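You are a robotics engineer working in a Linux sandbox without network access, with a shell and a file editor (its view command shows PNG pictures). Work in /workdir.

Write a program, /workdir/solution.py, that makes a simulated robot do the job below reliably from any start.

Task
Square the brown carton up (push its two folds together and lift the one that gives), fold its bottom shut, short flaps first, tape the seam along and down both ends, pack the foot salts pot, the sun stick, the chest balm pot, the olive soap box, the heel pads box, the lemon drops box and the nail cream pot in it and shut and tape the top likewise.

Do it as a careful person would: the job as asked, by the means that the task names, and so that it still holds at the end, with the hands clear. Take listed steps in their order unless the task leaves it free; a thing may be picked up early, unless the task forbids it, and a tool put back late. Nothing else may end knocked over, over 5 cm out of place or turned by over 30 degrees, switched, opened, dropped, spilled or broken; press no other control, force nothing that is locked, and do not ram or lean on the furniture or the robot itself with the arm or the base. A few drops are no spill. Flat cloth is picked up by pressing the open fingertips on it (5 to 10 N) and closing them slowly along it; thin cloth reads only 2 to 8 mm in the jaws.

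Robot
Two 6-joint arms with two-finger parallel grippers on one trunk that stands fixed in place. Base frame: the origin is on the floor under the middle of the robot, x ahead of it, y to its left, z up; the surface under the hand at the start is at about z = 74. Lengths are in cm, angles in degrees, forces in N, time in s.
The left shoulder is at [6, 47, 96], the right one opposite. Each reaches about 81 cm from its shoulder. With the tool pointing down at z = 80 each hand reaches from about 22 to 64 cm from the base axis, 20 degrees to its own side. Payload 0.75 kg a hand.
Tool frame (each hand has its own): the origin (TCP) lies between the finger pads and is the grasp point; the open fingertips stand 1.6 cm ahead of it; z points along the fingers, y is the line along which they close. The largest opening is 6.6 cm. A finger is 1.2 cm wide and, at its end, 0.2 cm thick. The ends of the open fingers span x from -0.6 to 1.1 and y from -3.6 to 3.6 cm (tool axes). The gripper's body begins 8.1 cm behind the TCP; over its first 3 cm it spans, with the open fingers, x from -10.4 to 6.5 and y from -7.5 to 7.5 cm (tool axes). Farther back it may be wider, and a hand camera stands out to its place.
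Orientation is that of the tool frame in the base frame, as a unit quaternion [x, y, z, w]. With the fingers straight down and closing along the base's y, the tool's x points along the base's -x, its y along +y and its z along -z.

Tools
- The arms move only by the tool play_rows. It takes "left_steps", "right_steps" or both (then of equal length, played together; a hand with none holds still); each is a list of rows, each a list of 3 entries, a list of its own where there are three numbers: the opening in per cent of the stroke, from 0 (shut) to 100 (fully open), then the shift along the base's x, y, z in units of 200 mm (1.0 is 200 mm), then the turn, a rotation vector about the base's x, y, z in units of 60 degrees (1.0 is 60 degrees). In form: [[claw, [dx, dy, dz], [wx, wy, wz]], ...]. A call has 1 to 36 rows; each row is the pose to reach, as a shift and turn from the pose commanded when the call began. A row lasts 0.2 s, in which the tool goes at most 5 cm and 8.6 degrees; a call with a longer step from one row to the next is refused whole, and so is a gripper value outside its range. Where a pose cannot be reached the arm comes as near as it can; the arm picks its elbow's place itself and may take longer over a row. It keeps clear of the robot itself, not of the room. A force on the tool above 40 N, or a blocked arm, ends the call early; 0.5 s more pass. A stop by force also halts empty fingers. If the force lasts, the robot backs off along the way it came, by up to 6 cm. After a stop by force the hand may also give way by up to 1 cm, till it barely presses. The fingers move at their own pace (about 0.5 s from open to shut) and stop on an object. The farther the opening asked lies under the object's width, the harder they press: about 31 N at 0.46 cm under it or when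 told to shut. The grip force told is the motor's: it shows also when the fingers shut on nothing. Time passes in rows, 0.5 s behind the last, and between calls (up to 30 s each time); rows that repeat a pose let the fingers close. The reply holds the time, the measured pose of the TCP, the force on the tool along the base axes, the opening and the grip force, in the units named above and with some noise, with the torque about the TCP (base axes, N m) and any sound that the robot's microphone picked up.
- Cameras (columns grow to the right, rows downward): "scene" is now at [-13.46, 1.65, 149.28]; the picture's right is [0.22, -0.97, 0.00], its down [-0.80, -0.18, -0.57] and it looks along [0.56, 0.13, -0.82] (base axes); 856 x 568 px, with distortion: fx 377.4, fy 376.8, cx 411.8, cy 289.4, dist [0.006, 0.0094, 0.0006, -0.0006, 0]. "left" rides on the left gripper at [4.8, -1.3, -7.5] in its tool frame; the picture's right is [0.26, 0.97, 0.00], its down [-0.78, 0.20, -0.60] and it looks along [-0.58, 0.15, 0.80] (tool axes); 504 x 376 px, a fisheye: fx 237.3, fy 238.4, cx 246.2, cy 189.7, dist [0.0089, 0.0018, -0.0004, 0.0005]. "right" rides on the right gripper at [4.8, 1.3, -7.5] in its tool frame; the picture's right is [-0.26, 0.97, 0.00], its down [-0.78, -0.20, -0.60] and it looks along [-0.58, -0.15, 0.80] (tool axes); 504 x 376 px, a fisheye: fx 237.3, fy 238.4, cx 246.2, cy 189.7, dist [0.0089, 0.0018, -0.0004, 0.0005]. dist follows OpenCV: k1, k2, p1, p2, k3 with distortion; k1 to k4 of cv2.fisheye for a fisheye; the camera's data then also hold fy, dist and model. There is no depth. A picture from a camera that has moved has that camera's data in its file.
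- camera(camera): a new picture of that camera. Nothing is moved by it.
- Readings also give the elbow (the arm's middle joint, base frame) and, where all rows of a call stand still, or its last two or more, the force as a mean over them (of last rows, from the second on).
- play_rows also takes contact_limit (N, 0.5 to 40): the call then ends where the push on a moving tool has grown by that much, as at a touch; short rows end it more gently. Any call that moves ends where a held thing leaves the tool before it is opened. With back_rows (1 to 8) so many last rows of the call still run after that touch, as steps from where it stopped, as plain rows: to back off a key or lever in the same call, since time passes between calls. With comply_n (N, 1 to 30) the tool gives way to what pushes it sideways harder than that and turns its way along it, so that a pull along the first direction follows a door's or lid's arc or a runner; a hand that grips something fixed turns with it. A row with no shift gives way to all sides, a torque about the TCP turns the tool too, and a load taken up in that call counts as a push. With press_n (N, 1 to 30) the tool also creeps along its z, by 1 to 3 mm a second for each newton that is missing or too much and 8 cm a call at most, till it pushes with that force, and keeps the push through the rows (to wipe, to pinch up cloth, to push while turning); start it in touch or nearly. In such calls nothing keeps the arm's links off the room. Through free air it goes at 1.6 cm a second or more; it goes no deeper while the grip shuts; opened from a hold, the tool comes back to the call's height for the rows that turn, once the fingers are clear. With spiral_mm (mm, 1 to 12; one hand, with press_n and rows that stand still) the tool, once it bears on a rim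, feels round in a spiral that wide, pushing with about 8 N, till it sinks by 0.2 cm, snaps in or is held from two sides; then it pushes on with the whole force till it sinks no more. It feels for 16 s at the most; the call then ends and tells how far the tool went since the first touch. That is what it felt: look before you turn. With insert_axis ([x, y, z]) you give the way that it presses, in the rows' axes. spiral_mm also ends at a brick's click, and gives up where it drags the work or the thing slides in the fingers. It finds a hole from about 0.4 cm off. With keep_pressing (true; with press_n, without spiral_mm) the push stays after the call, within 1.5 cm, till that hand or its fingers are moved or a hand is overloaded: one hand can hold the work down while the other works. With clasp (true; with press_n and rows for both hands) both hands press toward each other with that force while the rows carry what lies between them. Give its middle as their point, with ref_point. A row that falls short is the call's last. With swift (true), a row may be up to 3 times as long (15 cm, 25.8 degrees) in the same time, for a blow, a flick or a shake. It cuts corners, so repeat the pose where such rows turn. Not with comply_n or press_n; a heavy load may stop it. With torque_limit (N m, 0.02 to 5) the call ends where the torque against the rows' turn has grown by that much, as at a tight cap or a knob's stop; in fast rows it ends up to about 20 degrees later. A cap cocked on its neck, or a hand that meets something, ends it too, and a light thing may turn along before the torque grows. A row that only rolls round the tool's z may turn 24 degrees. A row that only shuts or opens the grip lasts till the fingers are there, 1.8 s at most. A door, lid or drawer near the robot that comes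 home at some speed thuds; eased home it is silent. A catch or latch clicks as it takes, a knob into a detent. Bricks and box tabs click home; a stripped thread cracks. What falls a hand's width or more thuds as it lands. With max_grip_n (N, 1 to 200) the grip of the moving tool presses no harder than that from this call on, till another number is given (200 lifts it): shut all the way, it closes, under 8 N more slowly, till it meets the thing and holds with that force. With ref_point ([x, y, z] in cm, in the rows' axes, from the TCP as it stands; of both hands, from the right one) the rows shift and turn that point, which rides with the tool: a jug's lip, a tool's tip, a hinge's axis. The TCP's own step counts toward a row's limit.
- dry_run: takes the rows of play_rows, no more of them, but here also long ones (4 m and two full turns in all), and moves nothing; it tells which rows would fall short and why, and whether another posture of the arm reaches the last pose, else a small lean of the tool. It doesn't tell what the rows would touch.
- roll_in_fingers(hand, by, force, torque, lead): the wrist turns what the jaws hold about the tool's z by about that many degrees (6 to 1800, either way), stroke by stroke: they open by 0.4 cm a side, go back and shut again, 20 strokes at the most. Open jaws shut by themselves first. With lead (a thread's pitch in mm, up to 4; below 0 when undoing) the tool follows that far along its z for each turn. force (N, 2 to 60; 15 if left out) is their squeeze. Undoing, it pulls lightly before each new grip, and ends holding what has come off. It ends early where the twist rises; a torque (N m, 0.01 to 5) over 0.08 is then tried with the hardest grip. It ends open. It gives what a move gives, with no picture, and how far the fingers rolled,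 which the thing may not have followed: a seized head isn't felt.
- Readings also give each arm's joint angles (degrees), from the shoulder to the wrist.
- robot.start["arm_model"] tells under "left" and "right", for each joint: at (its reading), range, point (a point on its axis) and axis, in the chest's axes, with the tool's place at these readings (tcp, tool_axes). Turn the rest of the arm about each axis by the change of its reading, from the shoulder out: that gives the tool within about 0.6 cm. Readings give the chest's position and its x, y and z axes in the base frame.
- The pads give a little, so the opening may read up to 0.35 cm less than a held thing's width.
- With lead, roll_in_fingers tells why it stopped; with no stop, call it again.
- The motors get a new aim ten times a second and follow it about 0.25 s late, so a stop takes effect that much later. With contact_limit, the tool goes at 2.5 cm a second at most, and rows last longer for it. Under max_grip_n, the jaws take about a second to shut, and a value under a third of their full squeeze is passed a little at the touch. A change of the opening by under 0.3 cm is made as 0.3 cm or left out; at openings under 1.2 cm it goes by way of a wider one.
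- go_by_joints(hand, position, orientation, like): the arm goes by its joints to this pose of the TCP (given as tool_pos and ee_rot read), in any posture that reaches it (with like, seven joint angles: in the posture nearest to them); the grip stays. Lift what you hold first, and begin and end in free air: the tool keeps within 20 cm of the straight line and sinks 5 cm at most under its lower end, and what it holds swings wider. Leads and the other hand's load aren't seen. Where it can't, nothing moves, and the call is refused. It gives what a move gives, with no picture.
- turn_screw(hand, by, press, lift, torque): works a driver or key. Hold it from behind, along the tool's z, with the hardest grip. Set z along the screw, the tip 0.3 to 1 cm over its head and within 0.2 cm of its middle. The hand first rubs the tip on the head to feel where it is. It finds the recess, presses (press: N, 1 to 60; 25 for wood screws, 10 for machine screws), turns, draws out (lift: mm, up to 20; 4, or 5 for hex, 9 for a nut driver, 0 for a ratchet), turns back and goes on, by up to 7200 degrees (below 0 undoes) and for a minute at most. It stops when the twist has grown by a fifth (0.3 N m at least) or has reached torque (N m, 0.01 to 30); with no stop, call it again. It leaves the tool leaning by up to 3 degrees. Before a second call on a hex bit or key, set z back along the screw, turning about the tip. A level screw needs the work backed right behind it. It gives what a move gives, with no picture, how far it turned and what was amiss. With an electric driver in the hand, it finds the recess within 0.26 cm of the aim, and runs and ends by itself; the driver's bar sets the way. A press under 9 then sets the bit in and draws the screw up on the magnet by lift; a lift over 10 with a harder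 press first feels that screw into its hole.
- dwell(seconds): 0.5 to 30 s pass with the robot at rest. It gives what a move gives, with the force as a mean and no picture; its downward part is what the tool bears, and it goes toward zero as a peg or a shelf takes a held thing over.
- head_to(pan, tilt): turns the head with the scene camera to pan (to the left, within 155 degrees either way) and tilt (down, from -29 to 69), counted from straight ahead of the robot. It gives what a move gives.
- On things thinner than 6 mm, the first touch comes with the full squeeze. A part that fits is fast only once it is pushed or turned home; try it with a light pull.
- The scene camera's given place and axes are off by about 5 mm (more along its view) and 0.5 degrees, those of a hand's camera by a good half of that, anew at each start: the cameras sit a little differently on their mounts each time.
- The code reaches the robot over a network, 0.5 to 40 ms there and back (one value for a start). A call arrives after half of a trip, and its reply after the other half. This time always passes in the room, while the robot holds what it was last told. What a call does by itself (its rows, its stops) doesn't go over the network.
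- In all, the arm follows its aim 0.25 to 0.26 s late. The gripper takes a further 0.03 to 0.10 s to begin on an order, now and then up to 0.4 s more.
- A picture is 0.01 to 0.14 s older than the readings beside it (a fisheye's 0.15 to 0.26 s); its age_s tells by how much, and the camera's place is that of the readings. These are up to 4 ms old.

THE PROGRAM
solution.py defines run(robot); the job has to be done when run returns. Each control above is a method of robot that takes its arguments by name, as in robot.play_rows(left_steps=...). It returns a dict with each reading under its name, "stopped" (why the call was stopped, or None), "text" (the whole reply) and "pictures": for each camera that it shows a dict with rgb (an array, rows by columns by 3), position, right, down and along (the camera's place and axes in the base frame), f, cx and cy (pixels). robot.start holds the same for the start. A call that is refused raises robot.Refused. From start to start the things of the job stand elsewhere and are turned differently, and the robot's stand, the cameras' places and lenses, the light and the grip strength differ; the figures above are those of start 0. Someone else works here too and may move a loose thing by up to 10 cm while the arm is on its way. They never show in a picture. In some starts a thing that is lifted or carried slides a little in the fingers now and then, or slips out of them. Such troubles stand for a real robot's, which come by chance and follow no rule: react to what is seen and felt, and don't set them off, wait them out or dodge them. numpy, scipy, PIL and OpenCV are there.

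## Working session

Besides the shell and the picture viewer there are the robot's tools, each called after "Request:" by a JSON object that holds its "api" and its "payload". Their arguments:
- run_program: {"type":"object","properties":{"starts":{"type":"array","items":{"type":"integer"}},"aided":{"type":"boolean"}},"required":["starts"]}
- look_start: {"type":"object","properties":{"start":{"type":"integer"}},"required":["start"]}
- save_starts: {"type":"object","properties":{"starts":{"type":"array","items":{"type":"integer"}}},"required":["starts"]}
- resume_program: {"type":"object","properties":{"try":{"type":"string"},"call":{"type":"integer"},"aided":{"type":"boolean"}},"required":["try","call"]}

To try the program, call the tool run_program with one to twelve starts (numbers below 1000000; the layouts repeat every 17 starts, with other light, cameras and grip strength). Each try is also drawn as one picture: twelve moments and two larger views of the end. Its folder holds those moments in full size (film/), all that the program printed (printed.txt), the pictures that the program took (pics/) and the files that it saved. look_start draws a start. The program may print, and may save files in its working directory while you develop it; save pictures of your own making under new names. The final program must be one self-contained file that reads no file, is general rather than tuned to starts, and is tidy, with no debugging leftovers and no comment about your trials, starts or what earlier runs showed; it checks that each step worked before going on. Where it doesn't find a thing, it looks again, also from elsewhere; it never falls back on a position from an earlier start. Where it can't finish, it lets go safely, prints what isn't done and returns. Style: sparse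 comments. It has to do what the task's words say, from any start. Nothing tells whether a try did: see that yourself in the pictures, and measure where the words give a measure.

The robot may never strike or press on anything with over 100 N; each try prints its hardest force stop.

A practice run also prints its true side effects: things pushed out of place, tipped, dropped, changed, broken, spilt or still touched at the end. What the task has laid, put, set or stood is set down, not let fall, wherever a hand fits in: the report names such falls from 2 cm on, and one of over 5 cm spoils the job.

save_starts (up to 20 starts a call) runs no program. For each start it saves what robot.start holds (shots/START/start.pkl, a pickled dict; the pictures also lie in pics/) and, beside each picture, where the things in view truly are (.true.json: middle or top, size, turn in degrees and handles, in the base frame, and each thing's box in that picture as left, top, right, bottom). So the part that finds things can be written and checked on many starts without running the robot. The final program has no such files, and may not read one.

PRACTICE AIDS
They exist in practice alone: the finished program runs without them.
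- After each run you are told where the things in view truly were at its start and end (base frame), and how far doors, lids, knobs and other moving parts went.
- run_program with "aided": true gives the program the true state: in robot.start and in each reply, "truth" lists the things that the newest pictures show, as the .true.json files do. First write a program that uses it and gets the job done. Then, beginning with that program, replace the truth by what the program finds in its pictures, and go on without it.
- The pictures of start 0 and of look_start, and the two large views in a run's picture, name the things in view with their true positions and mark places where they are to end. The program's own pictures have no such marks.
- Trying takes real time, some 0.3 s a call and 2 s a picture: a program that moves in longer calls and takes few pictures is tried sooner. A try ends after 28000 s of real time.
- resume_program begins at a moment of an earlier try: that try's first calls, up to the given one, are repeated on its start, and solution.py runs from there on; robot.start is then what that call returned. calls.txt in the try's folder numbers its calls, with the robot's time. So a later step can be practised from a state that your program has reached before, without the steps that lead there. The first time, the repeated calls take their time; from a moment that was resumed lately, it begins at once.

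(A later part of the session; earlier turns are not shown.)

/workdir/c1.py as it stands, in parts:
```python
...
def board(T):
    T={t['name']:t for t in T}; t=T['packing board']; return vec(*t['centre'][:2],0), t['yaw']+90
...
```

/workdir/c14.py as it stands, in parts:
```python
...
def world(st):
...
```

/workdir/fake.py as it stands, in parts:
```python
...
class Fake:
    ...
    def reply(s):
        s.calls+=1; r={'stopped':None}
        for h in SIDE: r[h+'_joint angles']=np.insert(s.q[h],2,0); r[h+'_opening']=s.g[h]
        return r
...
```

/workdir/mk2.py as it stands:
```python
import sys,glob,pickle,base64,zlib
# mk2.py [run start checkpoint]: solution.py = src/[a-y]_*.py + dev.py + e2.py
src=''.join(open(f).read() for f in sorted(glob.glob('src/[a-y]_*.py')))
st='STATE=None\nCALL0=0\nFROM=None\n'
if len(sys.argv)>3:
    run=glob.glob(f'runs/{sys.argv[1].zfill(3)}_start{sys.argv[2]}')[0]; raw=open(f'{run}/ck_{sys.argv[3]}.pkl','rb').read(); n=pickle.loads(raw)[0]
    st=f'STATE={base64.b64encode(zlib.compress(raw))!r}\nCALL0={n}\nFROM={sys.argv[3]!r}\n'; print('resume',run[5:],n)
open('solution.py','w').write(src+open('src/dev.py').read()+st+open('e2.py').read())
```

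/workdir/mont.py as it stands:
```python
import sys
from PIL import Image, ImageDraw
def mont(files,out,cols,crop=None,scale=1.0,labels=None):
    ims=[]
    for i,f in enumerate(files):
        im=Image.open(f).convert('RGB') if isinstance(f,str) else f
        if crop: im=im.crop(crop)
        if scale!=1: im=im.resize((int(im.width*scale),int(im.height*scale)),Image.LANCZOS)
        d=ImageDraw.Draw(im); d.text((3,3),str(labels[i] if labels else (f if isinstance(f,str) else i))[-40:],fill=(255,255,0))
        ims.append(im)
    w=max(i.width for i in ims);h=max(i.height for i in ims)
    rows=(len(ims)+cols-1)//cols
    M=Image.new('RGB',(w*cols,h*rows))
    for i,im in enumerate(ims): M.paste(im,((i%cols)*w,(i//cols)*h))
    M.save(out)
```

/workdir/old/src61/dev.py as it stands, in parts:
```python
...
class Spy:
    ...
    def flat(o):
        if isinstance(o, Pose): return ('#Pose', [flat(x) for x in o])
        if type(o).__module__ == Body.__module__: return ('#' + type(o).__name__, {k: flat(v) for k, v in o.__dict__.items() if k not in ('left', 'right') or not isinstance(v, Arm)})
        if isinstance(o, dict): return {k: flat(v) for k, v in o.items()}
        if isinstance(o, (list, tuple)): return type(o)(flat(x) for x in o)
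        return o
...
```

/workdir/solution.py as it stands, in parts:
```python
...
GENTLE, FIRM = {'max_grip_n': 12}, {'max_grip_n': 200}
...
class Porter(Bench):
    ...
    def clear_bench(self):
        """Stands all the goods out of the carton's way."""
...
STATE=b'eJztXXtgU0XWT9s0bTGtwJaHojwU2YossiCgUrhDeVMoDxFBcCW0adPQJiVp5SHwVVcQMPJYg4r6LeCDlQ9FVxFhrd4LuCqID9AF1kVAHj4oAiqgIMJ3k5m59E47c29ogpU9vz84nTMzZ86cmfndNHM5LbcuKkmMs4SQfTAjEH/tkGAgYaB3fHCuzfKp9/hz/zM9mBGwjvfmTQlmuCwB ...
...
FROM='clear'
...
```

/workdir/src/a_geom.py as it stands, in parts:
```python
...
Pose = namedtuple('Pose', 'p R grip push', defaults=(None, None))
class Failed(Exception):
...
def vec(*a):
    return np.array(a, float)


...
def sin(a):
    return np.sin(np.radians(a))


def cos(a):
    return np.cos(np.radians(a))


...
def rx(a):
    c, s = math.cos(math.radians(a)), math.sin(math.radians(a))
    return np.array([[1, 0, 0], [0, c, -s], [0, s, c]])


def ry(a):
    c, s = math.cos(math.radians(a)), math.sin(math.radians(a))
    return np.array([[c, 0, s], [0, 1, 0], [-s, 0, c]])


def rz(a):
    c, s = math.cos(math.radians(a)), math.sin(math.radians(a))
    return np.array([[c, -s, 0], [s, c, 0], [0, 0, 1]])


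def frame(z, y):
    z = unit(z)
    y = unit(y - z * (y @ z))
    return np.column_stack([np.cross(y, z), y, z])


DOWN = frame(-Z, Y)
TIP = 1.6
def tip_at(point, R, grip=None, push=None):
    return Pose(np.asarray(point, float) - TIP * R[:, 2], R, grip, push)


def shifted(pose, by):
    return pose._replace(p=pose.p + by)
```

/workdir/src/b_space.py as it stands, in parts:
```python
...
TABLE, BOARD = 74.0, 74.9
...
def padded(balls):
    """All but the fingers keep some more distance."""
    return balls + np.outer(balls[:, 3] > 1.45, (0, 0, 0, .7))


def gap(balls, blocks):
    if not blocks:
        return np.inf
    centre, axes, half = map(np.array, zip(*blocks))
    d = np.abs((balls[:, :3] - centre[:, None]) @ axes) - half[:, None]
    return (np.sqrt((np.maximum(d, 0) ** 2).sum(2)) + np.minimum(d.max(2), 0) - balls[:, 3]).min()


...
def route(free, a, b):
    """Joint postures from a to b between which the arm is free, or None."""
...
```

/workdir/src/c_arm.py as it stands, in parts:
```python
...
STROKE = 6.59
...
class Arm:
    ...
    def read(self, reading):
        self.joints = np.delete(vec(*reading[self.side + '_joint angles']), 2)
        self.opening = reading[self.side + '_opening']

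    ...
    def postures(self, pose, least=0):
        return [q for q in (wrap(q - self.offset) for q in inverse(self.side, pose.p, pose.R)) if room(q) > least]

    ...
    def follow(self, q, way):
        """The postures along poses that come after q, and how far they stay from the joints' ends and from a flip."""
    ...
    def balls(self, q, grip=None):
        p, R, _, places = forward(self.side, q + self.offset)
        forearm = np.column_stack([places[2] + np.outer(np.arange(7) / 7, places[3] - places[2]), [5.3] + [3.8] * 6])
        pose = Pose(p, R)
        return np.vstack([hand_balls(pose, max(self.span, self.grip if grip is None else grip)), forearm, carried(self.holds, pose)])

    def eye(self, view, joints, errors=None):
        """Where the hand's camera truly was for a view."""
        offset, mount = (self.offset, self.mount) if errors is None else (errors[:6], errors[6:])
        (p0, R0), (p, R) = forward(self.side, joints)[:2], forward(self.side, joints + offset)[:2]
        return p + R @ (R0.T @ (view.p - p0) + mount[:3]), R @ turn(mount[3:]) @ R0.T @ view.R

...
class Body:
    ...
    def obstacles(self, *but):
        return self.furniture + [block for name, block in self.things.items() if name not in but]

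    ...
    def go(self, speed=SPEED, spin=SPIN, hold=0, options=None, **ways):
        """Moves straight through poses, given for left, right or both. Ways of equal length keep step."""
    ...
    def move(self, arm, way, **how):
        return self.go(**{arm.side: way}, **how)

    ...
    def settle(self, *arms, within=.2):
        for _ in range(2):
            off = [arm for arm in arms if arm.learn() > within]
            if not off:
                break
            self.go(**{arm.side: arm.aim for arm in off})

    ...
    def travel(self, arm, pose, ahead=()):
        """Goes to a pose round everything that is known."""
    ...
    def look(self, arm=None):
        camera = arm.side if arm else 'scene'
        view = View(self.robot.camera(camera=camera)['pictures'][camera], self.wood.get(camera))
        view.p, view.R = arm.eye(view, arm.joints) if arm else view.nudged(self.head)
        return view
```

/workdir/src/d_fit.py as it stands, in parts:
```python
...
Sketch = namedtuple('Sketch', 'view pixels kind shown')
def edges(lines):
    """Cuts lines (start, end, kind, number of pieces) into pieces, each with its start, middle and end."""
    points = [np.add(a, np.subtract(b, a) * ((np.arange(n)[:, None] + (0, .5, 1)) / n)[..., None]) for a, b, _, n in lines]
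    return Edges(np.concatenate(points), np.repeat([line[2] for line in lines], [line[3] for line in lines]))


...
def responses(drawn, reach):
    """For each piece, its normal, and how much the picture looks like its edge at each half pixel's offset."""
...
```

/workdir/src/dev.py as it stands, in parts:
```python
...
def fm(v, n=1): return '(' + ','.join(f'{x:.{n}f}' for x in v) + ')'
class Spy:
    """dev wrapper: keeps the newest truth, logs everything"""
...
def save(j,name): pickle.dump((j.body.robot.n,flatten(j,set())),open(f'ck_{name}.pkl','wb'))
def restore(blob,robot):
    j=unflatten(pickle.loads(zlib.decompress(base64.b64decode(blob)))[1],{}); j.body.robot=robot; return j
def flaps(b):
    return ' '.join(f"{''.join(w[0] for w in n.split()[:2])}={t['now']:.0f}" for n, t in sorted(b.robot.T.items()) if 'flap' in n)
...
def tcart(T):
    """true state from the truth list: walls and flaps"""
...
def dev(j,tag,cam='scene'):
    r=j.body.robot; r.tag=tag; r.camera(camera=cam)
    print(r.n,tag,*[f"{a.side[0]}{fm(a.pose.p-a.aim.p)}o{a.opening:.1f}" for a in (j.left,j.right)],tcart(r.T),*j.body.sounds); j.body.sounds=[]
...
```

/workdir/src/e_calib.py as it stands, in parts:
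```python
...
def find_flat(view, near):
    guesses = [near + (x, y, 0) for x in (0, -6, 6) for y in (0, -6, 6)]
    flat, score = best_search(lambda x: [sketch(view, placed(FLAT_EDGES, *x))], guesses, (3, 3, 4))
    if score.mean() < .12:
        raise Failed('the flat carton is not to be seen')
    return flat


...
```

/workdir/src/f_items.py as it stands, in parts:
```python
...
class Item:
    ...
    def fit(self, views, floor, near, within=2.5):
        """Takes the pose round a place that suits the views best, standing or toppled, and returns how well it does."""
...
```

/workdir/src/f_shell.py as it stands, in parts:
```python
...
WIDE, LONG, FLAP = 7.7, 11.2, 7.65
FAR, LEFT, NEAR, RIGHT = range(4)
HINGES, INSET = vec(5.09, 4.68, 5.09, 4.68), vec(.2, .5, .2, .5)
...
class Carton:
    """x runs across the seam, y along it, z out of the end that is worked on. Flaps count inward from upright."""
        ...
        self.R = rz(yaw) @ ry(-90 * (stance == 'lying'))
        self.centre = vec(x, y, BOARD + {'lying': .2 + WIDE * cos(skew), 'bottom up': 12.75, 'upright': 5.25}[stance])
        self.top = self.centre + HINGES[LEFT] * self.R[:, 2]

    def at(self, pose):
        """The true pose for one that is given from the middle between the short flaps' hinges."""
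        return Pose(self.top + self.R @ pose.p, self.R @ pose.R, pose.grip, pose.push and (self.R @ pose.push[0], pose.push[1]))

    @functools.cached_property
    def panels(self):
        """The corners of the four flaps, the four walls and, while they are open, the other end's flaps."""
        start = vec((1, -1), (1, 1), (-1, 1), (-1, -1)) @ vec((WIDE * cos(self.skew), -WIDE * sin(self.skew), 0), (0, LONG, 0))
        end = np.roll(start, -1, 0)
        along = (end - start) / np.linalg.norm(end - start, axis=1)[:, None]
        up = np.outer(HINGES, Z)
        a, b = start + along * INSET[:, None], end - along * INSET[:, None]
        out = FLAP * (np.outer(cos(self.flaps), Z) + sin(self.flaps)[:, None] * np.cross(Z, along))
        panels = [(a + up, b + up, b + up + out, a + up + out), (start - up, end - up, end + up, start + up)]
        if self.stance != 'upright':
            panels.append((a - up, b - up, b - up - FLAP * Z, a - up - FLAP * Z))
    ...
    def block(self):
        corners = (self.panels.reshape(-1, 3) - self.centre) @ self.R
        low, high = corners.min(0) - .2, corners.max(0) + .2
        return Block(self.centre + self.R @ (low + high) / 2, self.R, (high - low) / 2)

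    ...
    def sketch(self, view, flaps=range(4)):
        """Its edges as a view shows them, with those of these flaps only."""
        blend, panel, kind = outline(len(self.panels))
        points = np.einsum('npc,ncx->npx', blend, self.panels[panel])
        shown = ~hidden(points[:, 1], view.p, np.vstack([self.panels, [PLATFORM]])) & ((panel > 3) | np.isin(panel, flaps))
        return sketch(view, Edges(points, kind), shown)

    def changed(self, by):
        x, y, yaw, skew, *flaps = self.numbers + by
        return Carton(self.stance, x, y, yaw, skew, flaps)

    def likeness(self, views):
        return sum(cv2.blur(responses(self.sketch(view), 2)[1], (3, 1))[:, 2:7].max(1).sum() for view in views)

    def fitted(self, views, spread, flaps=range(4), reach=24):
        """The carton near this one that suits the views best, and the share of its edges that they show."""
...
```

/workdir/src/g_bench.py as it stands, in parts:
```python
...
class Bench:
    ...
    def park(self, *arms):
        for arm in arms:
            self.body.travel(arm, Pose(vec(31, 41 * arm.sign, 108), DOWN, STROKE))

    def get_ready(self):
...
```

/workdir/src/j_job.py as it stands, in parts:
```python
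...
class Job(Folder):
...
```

View /workdir/v/a.png

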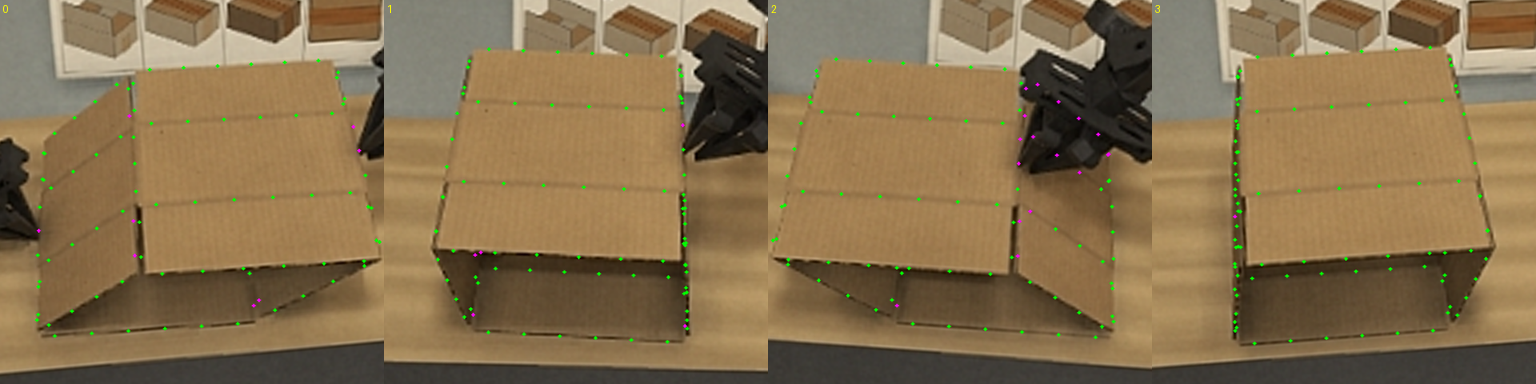

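```bash
cd /workdir && cat runs/025_start3/printed.txt | cut -c1-170 | tail -14;  cat runs/026_start3/printed.txt | cut -c1-170 | tail -12; awk '/^def run/{p=1} p' runs/026_start3/solution.py | cut -c1-200 | head -20; for r in 028 029 030; do echo $r; tail -7 runs/${r}_start3/printed.txt | cut -c1-170; done
```

```text
[at45] t118.0 l:d(-0.2,0.6,0.0) F(-6,7,0) o0.0 r:d(0.2,-0.2,0.1) F(-6,-6,3) o0.0 | a=43 lb=4 rb=3 C[31.8, -1.4, 87.5] y-55.0 t90
  rest bb=-0 fb=-1 lb=1 rb=1
[at95] t124.5 l:d(0.0,0.2,0.9) F(-6,6,4) o0.0 r:d(0.6,-0.3,0.6) F(-4,-5,5) o0.0 | a=36 bb=-3 fb=-2 lb=5 rb=5 C[30.9, -1.5, 87.5] y-45.0 t90
  rest bb=-1 fb=-1 lb=1 rb=1
[at95] t131.0 l:d(-0.0,0.6,0.3) F(-6,6,-1) o0.0 r:d(-0.1,-0.1,-0.1) F(-7,-6,1) o0.0 | a=47  C[32.9, -5.4, 87.5] y-32.0 t90
[held] t146.6 l:d(0.0,0.5,0.3) F(-3,3,0) o0.0 r:d(0.1,-0.0,-0.1) F(-3,-4,2) o0.0 | a=47  C[32.9, -5.3, 87.5] y-32.0 t90
  rest bb=-1 fb=1 lb=0 rb=1
[at120] t153.9 l:d(-0.2,-0.0,1.1) F(-6,5,7) o0.0 r:d(-0.1,0.9,1.5) F(-8,-4,12) o0.0 | a=54  C[36.3, -7.7, 87.5] y-19.0 t90
  rest bb=-1 fb=1 lb=-0 rb=1
[at145] t161.8 l:d(-0.0,-0.7,2.1) F(4,-4,16) o0.0 r:d(0.0,0.3,0.5) F(-1,-0,6) o0.0 | a=64  C[38.7, -9.6, 87.5] y-16.0 t90
  rest bb=-1 fb=1 lb=-1 lt=0 rb=1
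[at145] t170.3 l:d(-0.2,0.3,0.5) F(0,-0,3) o0.0 r:d(0.0,0.2,0.3) F(2,0,3) o0.0 | a=60  C[39.6, -9.0, 87.5] y-8.0 t90
[held] t185.9 l:d(-0.3,0.3,0.2) F(-0,0,1) o0.0 r:d(-0.1,0.1,-0.0) F(-1,-0,2) o0.0 | a=60  C[39.6, -9.0, 87.5] y-8.0 t90
  rest bb=0 fb=1 ft=1 lb=-1 rb=1
[at95] t132.5 l:d(1.3,0.9,0.5) F(4,3,5) o0.3 r:d(-0.4,-0.4,0.7) F(-9,-10,6) o0.0 | a=69 fb=5 rb=2 C[32.5, -0.9, 87.5] y-76.0 t90
  rest 74.8 bb=1 fb=4 lb=1 rb=-1
[at95] t139.0 l:d(1.1,0.8,0.5) F(3,2,3) o0.3 r:d(-0.9,0.2,0.6) F(-9,-5,2) o0.0 | a=69 fb=6 C[32.3, -1.1, 87.5] y-76.0 t90
[held] t154.6 l:d(1.1,0.8,0.5) F(3,2,4) o0.3 r:d(-0.7,0.2,0.6) F(-6,-4,2) o0.0 | a=69 fb=6 C[32.3, -1.1, 87.5] y-76.0 t90
  rest 73.3 bb=1 fb=4 lb=0 rb=-0
[at120] t161.9 l:d(1.1,0.8,0.5) F(2,2,3) o0.3 r:d(-1.0,0.0,0.5) F(-10,-8,2) o0.0 | a=68 fb=5 C[32.3, -1.1, 87.5] y-76.0 t90
  rest 72.8 bb=1 fb=4 ft=0 lb=0 rb=-0
[at145] t169.8 l:d(1.1,0.8,0.5) F(3,2,4) o0.3 r:d(-1.1,0.5,1.0) F(-5,-2,5) o0.0 | a=68 fb=5 rb=2 C[32.3, -1.1, 87.5] y-76.0 t90
  rest 72.8 bb=1 fb=4 ft=0 lb=0 rb=-0
[at145] t178.3 l:d(1.1,0.8,0.5) F(2,1,2) o0.3 r:d(-1.0,0.4,0.9) F(-3,-1,4) o0.0 | a=68 fb=5 C[32.4, -1.1, 87.5] y-76.0 t90
[held] t193.8 l:d(1.1,0.8,0.5) F(3,2,3) o0.3 r:d(-1.0,0.3,0.7) F(-4,-1,4) o0.0 | a=68 fb=5 C[32.4, -1.1, 87.5] y-76.0 t90
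  rest 73.0 bb=1 fb=4 ft=0 lb=0 rb=-0
def run(robot):
    b=Bot(robot); b.pic('scene')
    W={'left':A(38,8.6,92.2),'right':A(38.1,-13.8,92.2)}; xn=30.4; c=-2
    RL=frame([0,-.5,-.866],[-1,0,0]); pl=tcp([xn,c+4,96.3],RL)
    print(RL[:,0],ik('left',pl,RL))
    def hand(h,a,r,off=0.6):
        k=SIDE[h]; t=math.radians(a); s=math.radians(np.interp(a,[0,90,135],[35,50,65]))
        R=frame([0,-k*math.cos(s),-math.sin(s)],[-k,0,0])
        tip=W[h]+r*A(0,-k*math.sin(t),math.cos(t))+off*A(0,k*math.cos(t),math.sin(t)); tip[0]=xn+3.2
        return (tcp(tip,R),R,0)
    rad=lambda a: np.interp(a,[0,60,100,135],[5.5,5.5,4.2,3.5])
    b.go(left=jway(b,'left',(pl-7*RL[:,2],RL,60)),right=jway(b,'right',hand('right',0,9,5)),v=4)
    b.go(left=[(pl,RL,60)],v=2); b.go(left=[(pl,RL,0)],hold=3); b.pic('scene'); say(b,'held')
    a0=0
    for a1,hold in ((25,0),(50,0),(95,0),(95,15),(120,0),(145,0),(145,15)):
        b.go(right=[hand('right',a,rad(a)) for a in np.linspace(a0,a1,int((a1-a0)/7)+2)],v=1,hold=2); b.pic('scene'); say(b,f'at{a1}')
        if hold: b.last=robot.dwell(seconds=hold); say(b,'held')
        b.go(right=[hand('right',a,rad(a),1.5) for a in np.linspace(a1,0,8)],v=2,hold=2); b.pic('scene'); print('  rest',ang(b),flaps(b))
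028
[at120] t181.8 l:d(-0.4,-0.0,0.7) F(-5,6,3) o3.0 r:d(-0.3,0.4,2.8) F(-6,-1,8) o3.0 | a=88 lb=114 rb=74 C[32.5, -5.6, 87.5] y-75.0 t90
  rest 87.4 bb=-2 fb=-1 lb=58 rb=38
[at150] t190.5 l:d(-0.1,-0.6,1.7) F(5,-6,14) o3.0 r:d(-0.3,1.2,3.9) F(2,5,18) o3.0 | a=88 fb=-2 lb=118 rb=70 C[32.8, -4.8, 87.5] y-75.0 t90
  rest 87.4 bb=-1 fb=-1 lb=65 rb=38
[at150] t199.8 l:d(0.2,-0.3,1.7) F(5,-2,14) o3.0 r:d(-0.1,1.0,3.7) F(-0,2,17) o3.0 | a=88 fb=-2 lb=116 rb=63 C[32.9, -4.4, 87.5] y-75.0 t90
[held] t215.4 l:d(0.1,-0.3,1.7) F(-0,1,12) o3.0 r:d(-0.1,0.9,3.7) F(-1,2,18) o3.0 | a=88 fb=-3 lb=117 rb=63 C[32.9, -4.4, 87.5] y-75.0 t90
  rest 87.7 bb=-1 fb=-1 lb=70 rb=38
029
  File "solution.py", line 183, in run
    b.go(right=jway(b,'right',grip(c,th,0,60,7))+[grip(c,th,0,60)],v=3); b.go(right=[grip(c,th)],hold=3)
               ~~~~^^^^^^^^^^^^^^^^^^^^^^^^^^^^^
  File "solution.py", line 150, in jway
    q1=ik(h,p,R); assert margin(q1)>0,(h,p,q1)
                         ^^^^^^^^^^^^
AssertionError: ('right', array([ 49.2 ,  -4.87, 104.15]), None)
030
 right min (30,2,103,40,34,-109) max (41,15,123,83,39,-63)
[20] t260.2 l:d(0.8,1.3,-0.2) F(-8,10,-0) o6.6 r:d(0.1,-0.8,0.9) F(-8,-8,-0) o6.6 | a=90 bb=4 fb=5 lb=76 rb=58 C[42.0, 2.6, 87.5] y166.0 t90
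[40] t262.2 l:d(3.1,3.6,-0.3) F(-6,19,0) o6.6 r:d(1.0,-2.2,0.6) F(-9,-20,1) o6.6 | a=90 bb=5 fb=5 lb=76 rb=58 C[42.2, 3.4, 87.5] y165.0 t90
STOP stopped in row 7 (left hand): the arm was blocked (hand on something outside); the command
[65] t264.2 l:d(0.0,0.0,0.0) F(-2,3,-0) o6.6 r:d(0.0,0.0,0.0) F(3,1,2) o6.6 | a=89 bb=3 fb=3 lb=76 rb=58 C[42.4, 4.1, 87.5] y165.0 t88
STOP stopped in row 10 (left hand): the arm was blocked (hand on something outside); the comman
[100] t266.6 l:d(0.0,0.0,0.0) F(4,-1,2) o6.6 r:d(0.0,0.0,0.0) F(6,3,2) o6.6 | a=88 fb=4 lb=76 rb=58 C[43.2, 5.4, 87.7] y165.0 t91
```

```bash
cd /workdir && python - <<'E'
s=open('src/f_shell.py').read()
s=s.replace('''

@functools.cache
def outline''','''
    def with_flaps_found(self, views):
        carton = self
        for flap in (NEAR, LEFT, RIGHT, FAR, NEAR):
            options = [carton.changed((angle - carton.flaps[flap]) * np.eye(8)[4 + flap]) for angle in range(-70, 101, 3)]
            scores = [option.likeness(views, flap) - abs(option.flaps[flap] - self.flaps[flap]) / 60 for option in options]
            carton = options[int(np.argmax(scores))]
        return carton

    def found(self, views, within=1):
        """The carton as the views show it, if it is not far from this guess."""
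        lying = self.stance == 'lying'
        spread = (2.5, 2.5, 6, 12 if lying else 4 * (self.stance != 'upright'), 0, 0, 0, 0)
        starts = [(0, 0, 0)] + [np.multiply(way, (5, 5, 14)) * within for way in itertools.product((-1, 0, 1), repeat=3)
                                if 0 < np.abs(way).sum() <= within]
        fits = [self.changed((*start, 0, 0, 0, 0, 0)).fitted(views, spread, range(4 * lying)) for start in starts]
        carton = max(fits, key=lambda fit: fit[1])[0]
        if not lying:
            carton = carton.with_flaps_found(views)
        return carton.fitted(views, (.6, .6, 2, spread[3] / 2) + (4 * (not lying),) * 4, reach=6)


@functools.cache
def outline''').replace('''    def likeness(self, views):
        return sum(cv2.blur(responses(self.sketch(view), 2)[1], (3, 1))[:, 2:7].max(1).sum() for view in views)
''','''    def likeness(self, views, flap):
        """How well the views bear out this flap's edges."""
        score = 0
        for view in views:
            drawn = self.sketch(view)
            own = drawn.shown.astype(bool) & (outline(len(self.panels))[1] == flap)
            if own.any():
                score += (responses(Sketch(view, drawn.pixels[own], drawn.kind[own], 1), 3)[1][:, 4:9].max(1) - .2).sum()
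        return score
''')
open('src/f_shell.py','w').write(s)
E
cat > src/i_fold.py <<'E'


# ---------------------------------------------------------------- squaring and folding

FOLD_A, FOLD_B, FOLD_C = 18.5, -3.5, -18.4
WORK = {'bottom up': vec(37, -8, 46), 'upright': vec(41, -8, 46)}


def flipped(way):
    return [pose._replace(R=pose.R @ rz(180)) for pose in way]


def pinch_way(pose, grip=4.5, back=8):
    pose = pose._replace(grip=grip)
    return [shifted(pose, -back * pose.R[:, 2]), pose]


def on_long_flap(side, along, slant, grip=0):
    """Pinches the far (1) or near (-1) long flap from above, slanting along the seam."""
    return tip_at((side * WIDE, along, 3.7), frame((0, sin(slant), -cos(slant)), X), grip)


def on_short_flap(k, bend, lean, grip=0, tilt=None):
    """Pinches the short flap at end k, bent inward so far; lean turns the hand in the flap's plane."""
    R = rx(k * (bend if tilt is None else tilt)) @ ry(lean) @ DOWN
    return tip_at(vec(.6 * sin(-lean), k * (LONG - 4.5 * sin(bend)), 4.5 * cos(bend)), R, grip)


def straddling(k, inward, up, roll, grip, across=-3, pitch=32):
    """One finger over the short flap at end k, the other outside the near long flap."""
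    span = -X * cos(roll) + vec(0, -k * sin(pitch), cos(pitch)) * sin(roll)
    R = frame((0, -k * cos(pitch), -sin(pitch)), -k * span)
    return tip_at(vec(across, k * (LONG - inward), up) + span * (grip / 2 + .1), R, grip)


class Folder(Porter):
    def note_carton(self, carton):
        self.carton = carton
        self.body.things['carton'] = carton.block()

    def see_carton(self, guess=None):
        """Finds the carton near a guess; looks again with the arms out of the way if it doesn't show well."""
        guess = guess or self.carton
        for within in (1, 2):
            carton, score = guess.found([self.look()], within)
            if score > 30:
                self.note_carton(carton)
                return carton
            self.park(self.left, self.right)
        raise Failed('the carton is not to be made out')

    def both(self, way, **how):
        """Moves both hands; the way is a function of the arm."""
        return self.body.go(**{arm.side: way(arm) for arm in (self.left, self.right)}, **how)

    def roomiest(self, arm, ways, enough=2):
        """The first of these ways that leaves the arm enough room, else the one that leaves most."""
        blocks = self.body.obstacles('carton')
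        rated = [(min(self.leeway(arm, way, blocks, 0), enough), way) for way in ways]
        leeway, way = max(rated, key=lambda entry: entry[0])
        if leeway <= 0:
            raise Failed(f'the {arm.side} arm has no room at the carton')
        return way

    def approach(self, **ways):
        for side, way in ways.items():
            self.body.travel(self.body.arms[side], way[0], way[1:])
        self.body.settle(*(self.body.arms[side] for side in ways))

    def open_out(self, fork):
        """Pushes the two folds together and swings the one that gives up and over."""
        body, F = self.body, rz(self.flat[2])

        def tips(k, y, z, inward=0, up=0):
            grip = .25 if k > 0 else fork
            point = F @ (0, y + k * .4 * (grip + .4), z + .3 * (grip + .4)) + (*self.flat[:2], BOARD)
            return tip_at(point, F @ rx(-36 * k) @ DOWN, grip, (F @ (0, -k * inward, up), TIP * Z))

        def swing(angle, inward=0, up=0):
            return tips(-1, FOLD_B - 15 * cos(angle), 15 * sin(angle), inward, up)

        edge = {1: FOLD_A, -1: FOLD_C}
        rise = ((8, 13, 5), (15, 10, 3), (25, 8, 2), (40, 6, 0), (55, 5, 0), (70, 4, 0), (85, 3, -2))
        over = [swing(angle, 0, -7) for angle in (95, 110, 120, 128)]
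        back = [swing(angle, 0, -3) for angle in (120, 110, 100)] + [swing(96)._replace(grip=3)]
        self.approach(left=[tips(1, FOLD_A + 2, 4), tips(1, FOLD_A, 0)], right=[tips(-1, FOLD_C - 2, 4), *(swing(*s) for s in rise), *over])
        self.both(lambda arm: tips(arm.sign, edge[arm.sign] + 1.8 * arm.sign, 0, 0, -4), speed=1.2)
        self.both(lambda arm: [tips(arm.sign, edge[arm.sign], 0, push, -4) for push in (2, 13)], speed=.4)
        body.go(left=[tips(1, FOLD_A, 0, push, -4) for _, push, _ in rise], right=[swing(*step) for step in rise], speed=.7)
        body.go(left=tips(1, FOLD_A + 1, 0), right=over[0], speed=1)
        body.move(self.left, [tips(1, FOLD_A + 8, 4), tips(1, FOLD_A + 14, 22)])
        body.move(self.right, over[1:] + back, speed=1, hold=2)
        body.move(self.right, [shifted(back[-1], F @ (0, -y, z)) for y, z in ((2.5, 1), (4, 3.5), (10, 8))], speed=1)
        return Carton('lying', *(F @ (0, 5.5, 0))[:2] + self.flat[:2], self.flat[2], 4)

    def square_up(self):
        for fork in (1.15, 1.4, .9, 1.15, 1.6):
            self.flat = find_flat(self.look(), self.flat)
            self.note_carton(self.open_out(fork))
            self.park(self.left, self.right)
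            self.see_carton()
            return

    def carry(self, arm, holds, goal):
        """Takes the carton by a flap, in the best of these ways, and stands it at a goal."""
        start, ways = self.carton, []
        corners = (start.panels.reshape(-1, 3) - start.centre) @ start.R
        for hold, dip in holds:
            way = pinch_way(start.at(hold._replace(R=hold.R @ rx(dip))))
            for t, clear in [(0, 1.5)] + [(t, 2.5) for t in np.linspace(0, 1, 11)] + [(1, 1), (1, -.2)]:
                R = rz(start.yaw + (goal.yaw - start.yaw) * t) @ ry(-90 * (1 - t) * (start.stance == 'lying'))
                centre = vec(*start.place + (goal.place - start.place) * t, BOARD + clear - (corners @ R.T)[:, 2].min())
                way.append(Pose(centre + R @ (hold.p + HINGES[LEFT] * Z), R @ hold.R, 0))
            ways.append(way)
        way = self.roomiest(arm, ways)
        self.approach(**{arm.side: way})
        self.body.move(arm, way[1], speed=1.5, options=FIRM)
        self.body.move(arm, way[1]._replace(grip=0)); self.dev('pinch')
        held = .1 < arm.opening < .9
        if held:
            self.body.move(arm, way[2:-1], speed=1.6, spin=6); self.dev('carried')
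            self.body.move(arm, way[-1], speed=.5, hold=1)
            self.note_carton(goal)
        self.body.move(arm, arm.aim._replace(grip=4))
        self.body.move(arm, pinch_way(arm.aim, 4, 9)[0], speed=2)
        return held

    def stand_up(self):
        skew = self.carton.skew
        holds = [(on_long_flap(1, along - WIDE * sin(skew), slant), 0) for slant, along in ((30, -2.5), (45, 0), (55, 1))]
        holds += [(hold, dip) for dip in (10, 18) for hold, _ in holds]
        holds += [(flipped([hold])[0], -dip) for hold, dip in holds]
        self.carry(self.right, holds, Carton('bottom up', *WORK['bottom up'], skew))

    def crease_short_flap(self):
        """Twists one short flap inward: that braces the tube, which a push would fold flat again."""
        body, arm, ways = self.body, self.right, []
        for tilt, lean in itertools.product((10, 20, 30), (0, -20, 20)):
            way = pinch_way(on_short_flap(1, 0, lean, tilt=tilt), STROKE, 7) + [on_short_flap(1, tilt / 2, lean, tilt=tilt)]
            way += [on_short_flap(1, bend, lean) for bend in (tilt, 45, 60)]
            way += [on_short_flap(1, 40, lean), *pinch_way(on_short_flap(1, 30, lean), 4, 9)[::-1]]
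            ways += [[self.carton.at(pose) for pose in each] for each in (way, flipped(way))]
        way = self.roomiest(arm, ways)
        self.approach(right=way)
        body.move(arm, way[1], speed=2)
        body.move(arm, way[2], hold=3); self.dev('pinch')
        body.move(arm, way[3:6], speed=1, spin=4, hold=2); self.dev('twist')
        body.move(arm, way[6:8], speed=1, spin=5, hold=2)
        body.move(arm, way[8], speed=2)

    def latch_short_flaps(self):
        """Both hands fold the short flaps in, and roll the near long flap over them so that they stay."""
        body, carton = self.body, self.carton
        stages = ([(-2, 9.5, 0, STROKE)],
                  [(-1, 7, 0, STROKE), (2, 6, 0, STROKE), (4.5, 3.5, 0, STROKE), (4.8, 1, 0, STROKE), (4.5, -1, 0, STROKE)],
                  [(4.5, -1, roll, STROKE) for roll in (15, 30, 45, 60, 75, 95)], [(4.5, -1, 95, grip) for grip in (5.5, 4.5, 3.5, 2.8)],
                  [(4.5, 0, 95, 5), (4.5, .5, 95, STROKE)] + [(4.5, .5, roll, STROKE) for roll in (75, 55, 35)],
                  [(-3, 5, 35, STROKE), (-5, 11, 35, STROKE)])

        def way(arm, *stages):
            return [carton.at(straddling(arm.sign, *step)) for stage in stages for step in stage]

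        self.approach(left=way(self.left, *stages), right=way(self.right, *stages))
        for stage in stages[1:]:
            self.both(lambda arm: way(arm, stage), speed=1, spin=6, hold=1); self.dev('strad')
E
cat >> src/dev.py <<'E'
def seen(j,tag='seen',park=True):
    if park: j.park(j.left,j.right)
    r=j.body.robot; r.tag=tag; c=j.see_carton(); print(r.n,tag,fm(c.numbers),'|',tcart(r.T)); return c
E
cat > e2.py <<'E'
def run(robot):
    robot=Spy(robot)
    if STATE: j=restore(STATE,robot)
    else: j=Job(robot); j.get_ready(); save(j,'ready'); j.clear_bench(); save(j,'clear')
    b=j.body
    if FROM in (None,'clear'): j.square_up(); seen(j); save(j,'open')
    j.stand_up(); seen(j); save(j,'stood')
    j.crease_short_flap(); seen(j); save(j,'creased')
    j.latch_short_flaps(); seen(j); save(j,'latched')
E
cat > c17.py <<'E'
from c14 import *
def mk(st,carton):
    j=world(st); j.dev=lambda *a:None
    for it in j.items: del j.body.things[it.name]
    j.note_carton(carton); return j
if __name__=='__main__':
  for st in (2,0):
    j=mk(st,Carton('lying',0,0,0)); j.note_carton(Carton('lying',j.board[0]-1,j.board[1]+4,0,5)); print(j.carton.numbers)
    o=j.roomiest
    def rm(arm,ways,enough=2):
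        print([round(j.leeway(arm,w,j.body.obstacles('carton'),0),1) for w in ways]); return o(arm,ways,enough)
    j.roomiest=rm
    j.stand_up(); j.note_carton(Carton('bottom up',*WORK['bottom up'])); j.park(j.right)
    j.crease_short_flap(); j.park(j.right); j.latch_short_flaps()
E
OMP_NUM_THREADS=1 python c17.py
```

```text
[36.5 -2.5  0.   5.   0.   0.   0.   0. ]
[-1, -1, -1, -1, -1, -1, -1, -1, -1, -1, -1, -1, -1, -1, -1, -1, -1, -1]Traceback (most recent call last):
  File "/workdir/c17.py", line 13, in <module>
    j.stand_up(); j.note_carton(Carton('bottom up',*WORK['bottom up'])); j.park(j.right)
    ~~~~~~~~~~^^
  File "<string>", line 1524, in stand_up
  File "<string>", line 1506, in carry
  File "/workdir/c17.py", line 11, in rm
    print([round(j.leeway(arm,w,j.body.obstacles('carton'),0),1) for w in ways]); return o(arm,ways,enough)
                                                                                         ~^^^^^^^^^^^^^^^^^
  File "<string>", line 1453, in roomiest
L.Failed: the right arm has no room at the carton
```

```bash
cd /workdir && cat >> c17.py <<'E'
E
cat >> L.py <<'E'
def why(j,arm,way,but=('carton',)):
    out=[]; blocks=j.body.obstacles(*but)
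    for q in arm.postures(way[1],-30):
        (B,a),(A,b)=arm.follow(q,way[:1]),arm.follow(q,way[2:]); Q=np.array(B[::-1]+A)
        g=[gap(padded(arm.balls(p,way[1].grip)),blocks) for p in Q]
        out.append(f'room{min(a,b):.0f} gap{min(g):.1f}@{np.argmin(g)}/{len(Q)} lo{fm(Q.min(0),0)} hi{fm(Q.max(0),0)}')
    return ' || '.join(out)
E
cat > c18.py <<'E'
from c17 import *
j=mk(2,Carton('lying',36.5,-2.5,0,5))
def rm(arm,ways,enough=2):
    for w in ways: print(fm(w[1].R[:,2],2),why(j,arm,w))
    sys.exit()
j.roomiest=rm
j.stand_up()
E
OMP_NUM_THREADS=1 python c18.py
```

```text
(0.87,0.50,-0.00) room-99 gap-0.8@2/14 lo(56,-6,126,-133,6,-127) hi(98,31,138,-112,85,-103) || room-99 gap-0.8@2/14 lo(56,-6,126,47,-85,53) hi(98,31,138,68,-6,77)
(0.71,0.71,-0.00) room-99 gap-0.8@2/11 lo(61,4,132,-170,36,-102) hi(87,30,145,-138,84,-84) || room-99 gap-0.8@2/14 lo(49,-2,125,-54,-84,78) hi(87,30,145,42,-19,160)
(0.57,0.82,-0.00) room-99 gap-0.8@1/9 lo(63,14,133,-176,55,-96) hi(76,30,149,-159,85,-85) || room-99 gap-0.8@1/14 lo(45,3,124,-63,-85,84) hi(76,30,149,21,-33,166)
(0.85,0.49,-0.17) room-99 gap0.5@6/15 lo(56,-6,126,-133,6,-127) hi(97,28,138,-108,77,-108) || room-99 gap0.5@6/15 lo(56,-6,126,47,-77,53) hi(97,28,138,72,-6,72)
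(0.70,0.70,-0.17) room-99 gap0.6@6/12 lo(61,4,133,-170,36,-104) hi(86,27,146,-134,73,-84) || room-99 gap0.6@6/15 lo(49,-2,125,-54,-73,76) hi(86,27,146,46,-19,160)
(0.56,0.81,-0.17) room-99 gap1.2@6/10 lo(63,13,134,-176,55,-97) hi(76,27,149,-157,71,-85) || room-99 gap1.2@6/15 lo(45,3,124,-63,-71,83) hi(76,27,149,23,-33,166)
(0.82,0.48,-0.31) room-99 gap0.5@7/16 lo(56,-6,126,-133,6,-127) hi(95,28,137,-101,77,-108) || room-99 gap0.5@7/16 lo(56,-6,126,47,-77,53) hi(95,28,137,79,-6,72)
(0.67,0.67,-0.31) room-99 gap0.6@7/13 lo(61,4,131,-170,36,-114) hi(85,27,144,-128,73,-84) || room-99 gap0.6@7/16 lo(49,-2,125,-54,-73,66) hi(85,27,144,52,-19,160)
(0.55,0.78,-0.31) room-99 gap1.2@7/11 lo(63,4,132,-176,44,-103) hi(75,27,147,-153,71,-85) || room-99 gap1.2@7/16 lo(45,3,124,-63,-71,77) hi(75,27,147,27,-33,166)
(0.87,0.50,-0.00) room-99 gap-0.8@2/14 lo(56,-6,126,-133,6,53) hi(98,31,138,-112,85,77) || room-99 gap-0.8@2/14 lo(56,-6,126,47,-85,-127) hi(98,31,138,68,-6,-103)
(0.71,0.71,-0.00) room-99 gap-0.8@2/11 lo(61,4,132,-170,36,78) hi(87,30,145,-138,84,96) || room-99 gap-0.8@2/26 lo(34,-2,37,-135,-97,-102) hi(87,48,145,42,-19,84)
(0.57,0.82,-0.00) room-99 gap-0.8@1/9 lo(63,14,133,-176,55,84) hi(76,30,149,-159,85,95) || room-2 gap-0.8@1/29 lo(32,3,17,-125,-107,-96) hi(76,62,149,21,-33,93)
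(0.85,0.49,-0.17) room-99 gap0.5@6/15 lo(56,-6,126,-133,6,53) hi(97,28,138,-108,77,72) || room-99 gap0.5@6/15 lo(56,-6,126,47,-77,-127) hi(97,28,138,72,-6,-108)
(0.70,0.70,-0.17) room-99 gap0.6@6/12 lo(61,4,133,-170,36,76) hi(86,27,146,-134,73,96) || room-99 gap0.6@6/27 lo(34,-2,37,-135,-97,-104) hi(86,48,146,46,-19,84)
(0.56,0.81,-0.17) room-99 gap1.2@6/10 lo(63,13,134,-176,55,83) hi(76,27,149,-157,71,95) || room-2 gap1.2@6/30 lo(32,3,17,-125,-107,-97) hi(76,62,149,23,-33,93)
(0.82,0.48,-0.31) room-99 gap0.5@7/16 lo(56,-6,126,-133,6,53) hi(95,28,137,-101,77,72) || room-99 gap0.5@7/16 lo(56,-6,126,47,-77,-127) hi(95,28,137,79,-6,-108)
(0.67,0.67,-0.31) room-99 gap0.6@7/13 lo(61,4,131,-170,36,66) hi(85,27,144,-128,73,96) || room-99 gap0.6@7/28 lo(34,-2,37,-135,-97,-114) hi(85,48,144,52,-19,84)
(0.55,0.78,-0.31) room-99 gap1.2@7/11 lo(63,4,132,-176,44,77) hi(75,27,147,-153,71,95) || room-2 gap1.2@7/31 lo(32,3,17,-125,-107,-103) hi(75,62,147,27,-33,93)
```

```bash
cd /workdir && python - <<'E'
s=open('src/i_fold.py').read()
s=s.replace("on_long_flap(1, along - WIDE * sin(skew), slant), 0) for slant, along in ((30, -2.5), (45, 0), (55, 1))]","on_long_flap(1, along - WIDE * sin(skew), slant), 0) for slant, along in ((-30, 2.5), (-45, 0), (-55, -1))]").replace("self.carry(self.right, holds","self.carry(self.left, holds")
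open('src/i_fold.py','w').write(s)
E
sed -i 's/j.park(j.right)/j.park(j.right,j.left)/g' c17.py; OMP_NUM_THREADS=1 python c17.py; OMP_NUM_THREADS=1 python c18.py | cut -c1-90
```

```text
[36.5 -2.5  0.   5.   0.   0.   0.   0. ]
[-1, -1, np.float64(-0.8), np.float64(0.5), np.float64(0.6), np.float64(1.2), np.float64(0.5), np.float64(0.6), np.float64(1.2), -1, -1, np.float64(-0.8), np.float64(0.5), np.float64(0.6), np.float64(1.2), np.float64(0.5), np.float64(0.6), np.float64(1.2)]
(0.87,-0.50,-0.00) room34 gap-0.8@2/29 lo(56,23,60,-122,51,9) hi(96,36,124,-7,81,69) || ro
(0.71,-0.71,-0.00) room32 gap-0.8@2/29 lo(57,20,73,-143,29,15) hi(88,35,132,-16,77,78) || 
(0.57,-0.82,-0.00) room16 gap-0.8@1/29 lo(57,19,82,-159,16,26) hi(79,34,136,-35,76,84) || 
(0.85,-0.49,-0.17) room36 gap0.5@6/30 lo(56,23,60,-121,51,9) hi(95,34,125,-7,73,64) || roo
(0.70,-0.70,-0.17) room32 gap0.6@6/30 lo(57,20,73,-143,29,15) hi(87,33,133,-16,67,73) || r
(0.56,-0.81,-0.17) room16 gap1.2@6/30 lo(57,19,82,-159,16,26) hi(79,32,137,-35,64,80) || r
(0.82,-0.48,-0.31) room36 gap0.5@7/31 lo(56,18,60,-121,51,9) hi(94,34,123,-7,73,64) || roo
(0.67,-0.67,-0.31) room32 gap0.6@7/31 lo(57,14,73,-143,29,15) hi(86,33,131,-16,67,73) || r
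(0.55,-0.78,-0.31) room16 gap1.2@7/31 lo(57,12,82,-159,16,26) hi(78,32,134,-35,64,80) || r
(0.87,-0.50,-0.00) room4 gap-0.8@2/29 lo(56,23,60,-122,51,-171) hi(96,36,124,-7,81,-111) |
(0.71,-0.71,-0.00) room10 gap-0.8@2/29 lo(57,20,73,-143,29,-165) hi(88,35,132,-16,77,-102)
(0.57,-0.82,-0.00) room16 gap-0.8@1/29 lo(57,19,82,-159,16,-154) hi(79,34,136,-35,76,-96) 
(0.85,-0.49,-0.17) room4 gap0.5@6/30 lo(56,23,60,-121,51,-171) hi(95,34,125,-7,73,-116) ||
(0.70,-0.70,-0.17) room10 gap0.6@6/30 lo(57,20,73,-143,29,-165) hi(87,33,133,-16,67,-107) 
(0.56,-0.81,-0.17) room16 gap1.2@6/30 lo(57,19,82,-159,16,-154) hi(79,32,137,-35,64,-100) 
(0.82,-0.48,-0.31) room4 gap0.5@7/31 lo(56,18,60,-121,51,-171) hi(94,34,123,-7,73,-116) ||
(0.67,-0.67,-0.31) room10 gap0.6@7/31 lo(57,14,73,-143,29,-165) hi(86,33,131,-16,67,-107) 
(0.55,-0.78,-0.31) room16 gap1.2@7/31 lo(57,12,82,-159,16,-154) hi(78,32,134,-35,64,-100) Traceback (most recent call last):
  File "/workdir/c17.py", line 13, in <module>
    j.stand_up(); j.note_carton(Carton('bottom up',*WORK['bottom up'])); j.park(j.right,j.left)
                                                                         ~~~~~~^^^^^^^^^^^^^^^^
  File "<string>", line 1108, in park
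  File "<string>", line 531, in travel
L.Failed: the left arm finds no way to [ 31.  41. 108.]
```

```bash
cd /workdir && python - <<'E'
s=open('src/i_fold.py').read()
s=s.replace("R @ hold.R, 0))","R @ hold.R @ rx(dip * max(0, 1 - 4 * t)), 0))").replace("for t, clear in [(0, 1.5)] + [(t, 2.5) for t in np.linspace(0, 1, 11)]","for t, clear in [(t, 2.5) for t in np.linspace(0, 1, 11)]").replace("for dip in (10, 18)","for dip in (8, 15)")
open('src/i_fold.py','w').write(s)
s=open('fake.py').read()
s=s.replace("r[h+'_opening']=s.g[h]","r[h+'_opening']=max(.3,s.g[h])"); open('fake.py','w').write(s)
s=open('c17.py').read()
s=s.replace("print([round(j.leeway(arm,w,j.body.obstacles('carton'),0),1) for w in ways])","print(fm([j.leeway(arm,w,j.body.obstacles('carton'),0) for w in ways]))"); open('c17.py','w').write(s)
E
OMP_NUM_THREADS=1 python c17.py; python mk2.py 64 2 clear
```

```text
[36.5 -2.5  0.   5.   0.   0.   0.   0. ]
(-1.0,-1.0,-0.8,0.6,0.6,0.9,1.9,1.7,2.1,-1.0,-1.0,-0.8,0.6,0.6,0.9,0.6,1.9,2.1)
resume 064_start2 229Traceback (most recent call last):
  File "/workdir/c17.py", line 13, in <module>
    j.stand_up(); j.note_carton(Carton('bottom up',*WORK['bottom up'])); j.park(j.right,j.left)
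    ~~~~~~~~~~^^
  File "<string>", line 1524, in stand_up
  File "<string>", line 1507, in carry
  File "<string>", line 1458, in approach
  File "<string>", line 531, in travel
L.Failed: the left arm finds no way to [23.  3. 93.]
```

```bash
cd /workdir && python - <<'E'
s=open('src/i_fold.py').read()
s=s.replace('''        for side, way in ways.items():
            self.body.travel(self.body.arms[side], way[0], way[1:])
        self.body.settle(*(self.body.arms[side] for side in ways))
''','''        """Brings the hands to where their ways begin, from above if there is no plain route."""
        body = self.body
        for side, way in ways.items():
            try:
                body.travel(body.arms[side], way[0], way[1:])
            except Failed:
                body.travel(body.arms[side], shifted(way[0], 9 * Z), way)
                body.move(body.arms[side], way[0])
        body.settle(*(body.arms[side] for side in ways))
''')
open('src/i_fold.py','w').write(s)
E
time OMP_NUM_THREADS=1 python c17.py; python mk2.py 64 2 clear
```

```text
[36.5 -2.5  0.   5.   0.   0.   0.   0. ]
(-1.0,-1.0,-0.8,0.6,0.6,0.9,1.9,1.7,2.1,-1.0,-1.0,-0.8,0.6,0.6,0.9,0.6,1.9,2.1)
(4.0,-1.0,5.7,-1.0,-1.0,-1.0,4.9,1.4,5.9,2.0,-1.0,-1.0,4.9,1.4,5.6,4.3,-1.0,-1.0)
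[41.1  0.3  0.   5.   0.   0.   0.   0. ]
(-0.8,-0.8,0.3,1.0,1.4,2.0,2.6,1.4,3.1,-1.0,-0.8,0.3,-1.0,1.5,2.0,-1.0,1.9,4.0)
(4.0,-1.0,5.7,-1.0,-1.0,-1.0,4.9,1.4,5.9,2.0,-1.0,-1.0,4.9,1.4,5.6,4.3,-1.0,-1.0)
resume 064_start2 229
real	0m4.026s
user	0m3.962s
sys	0m0.059s
```

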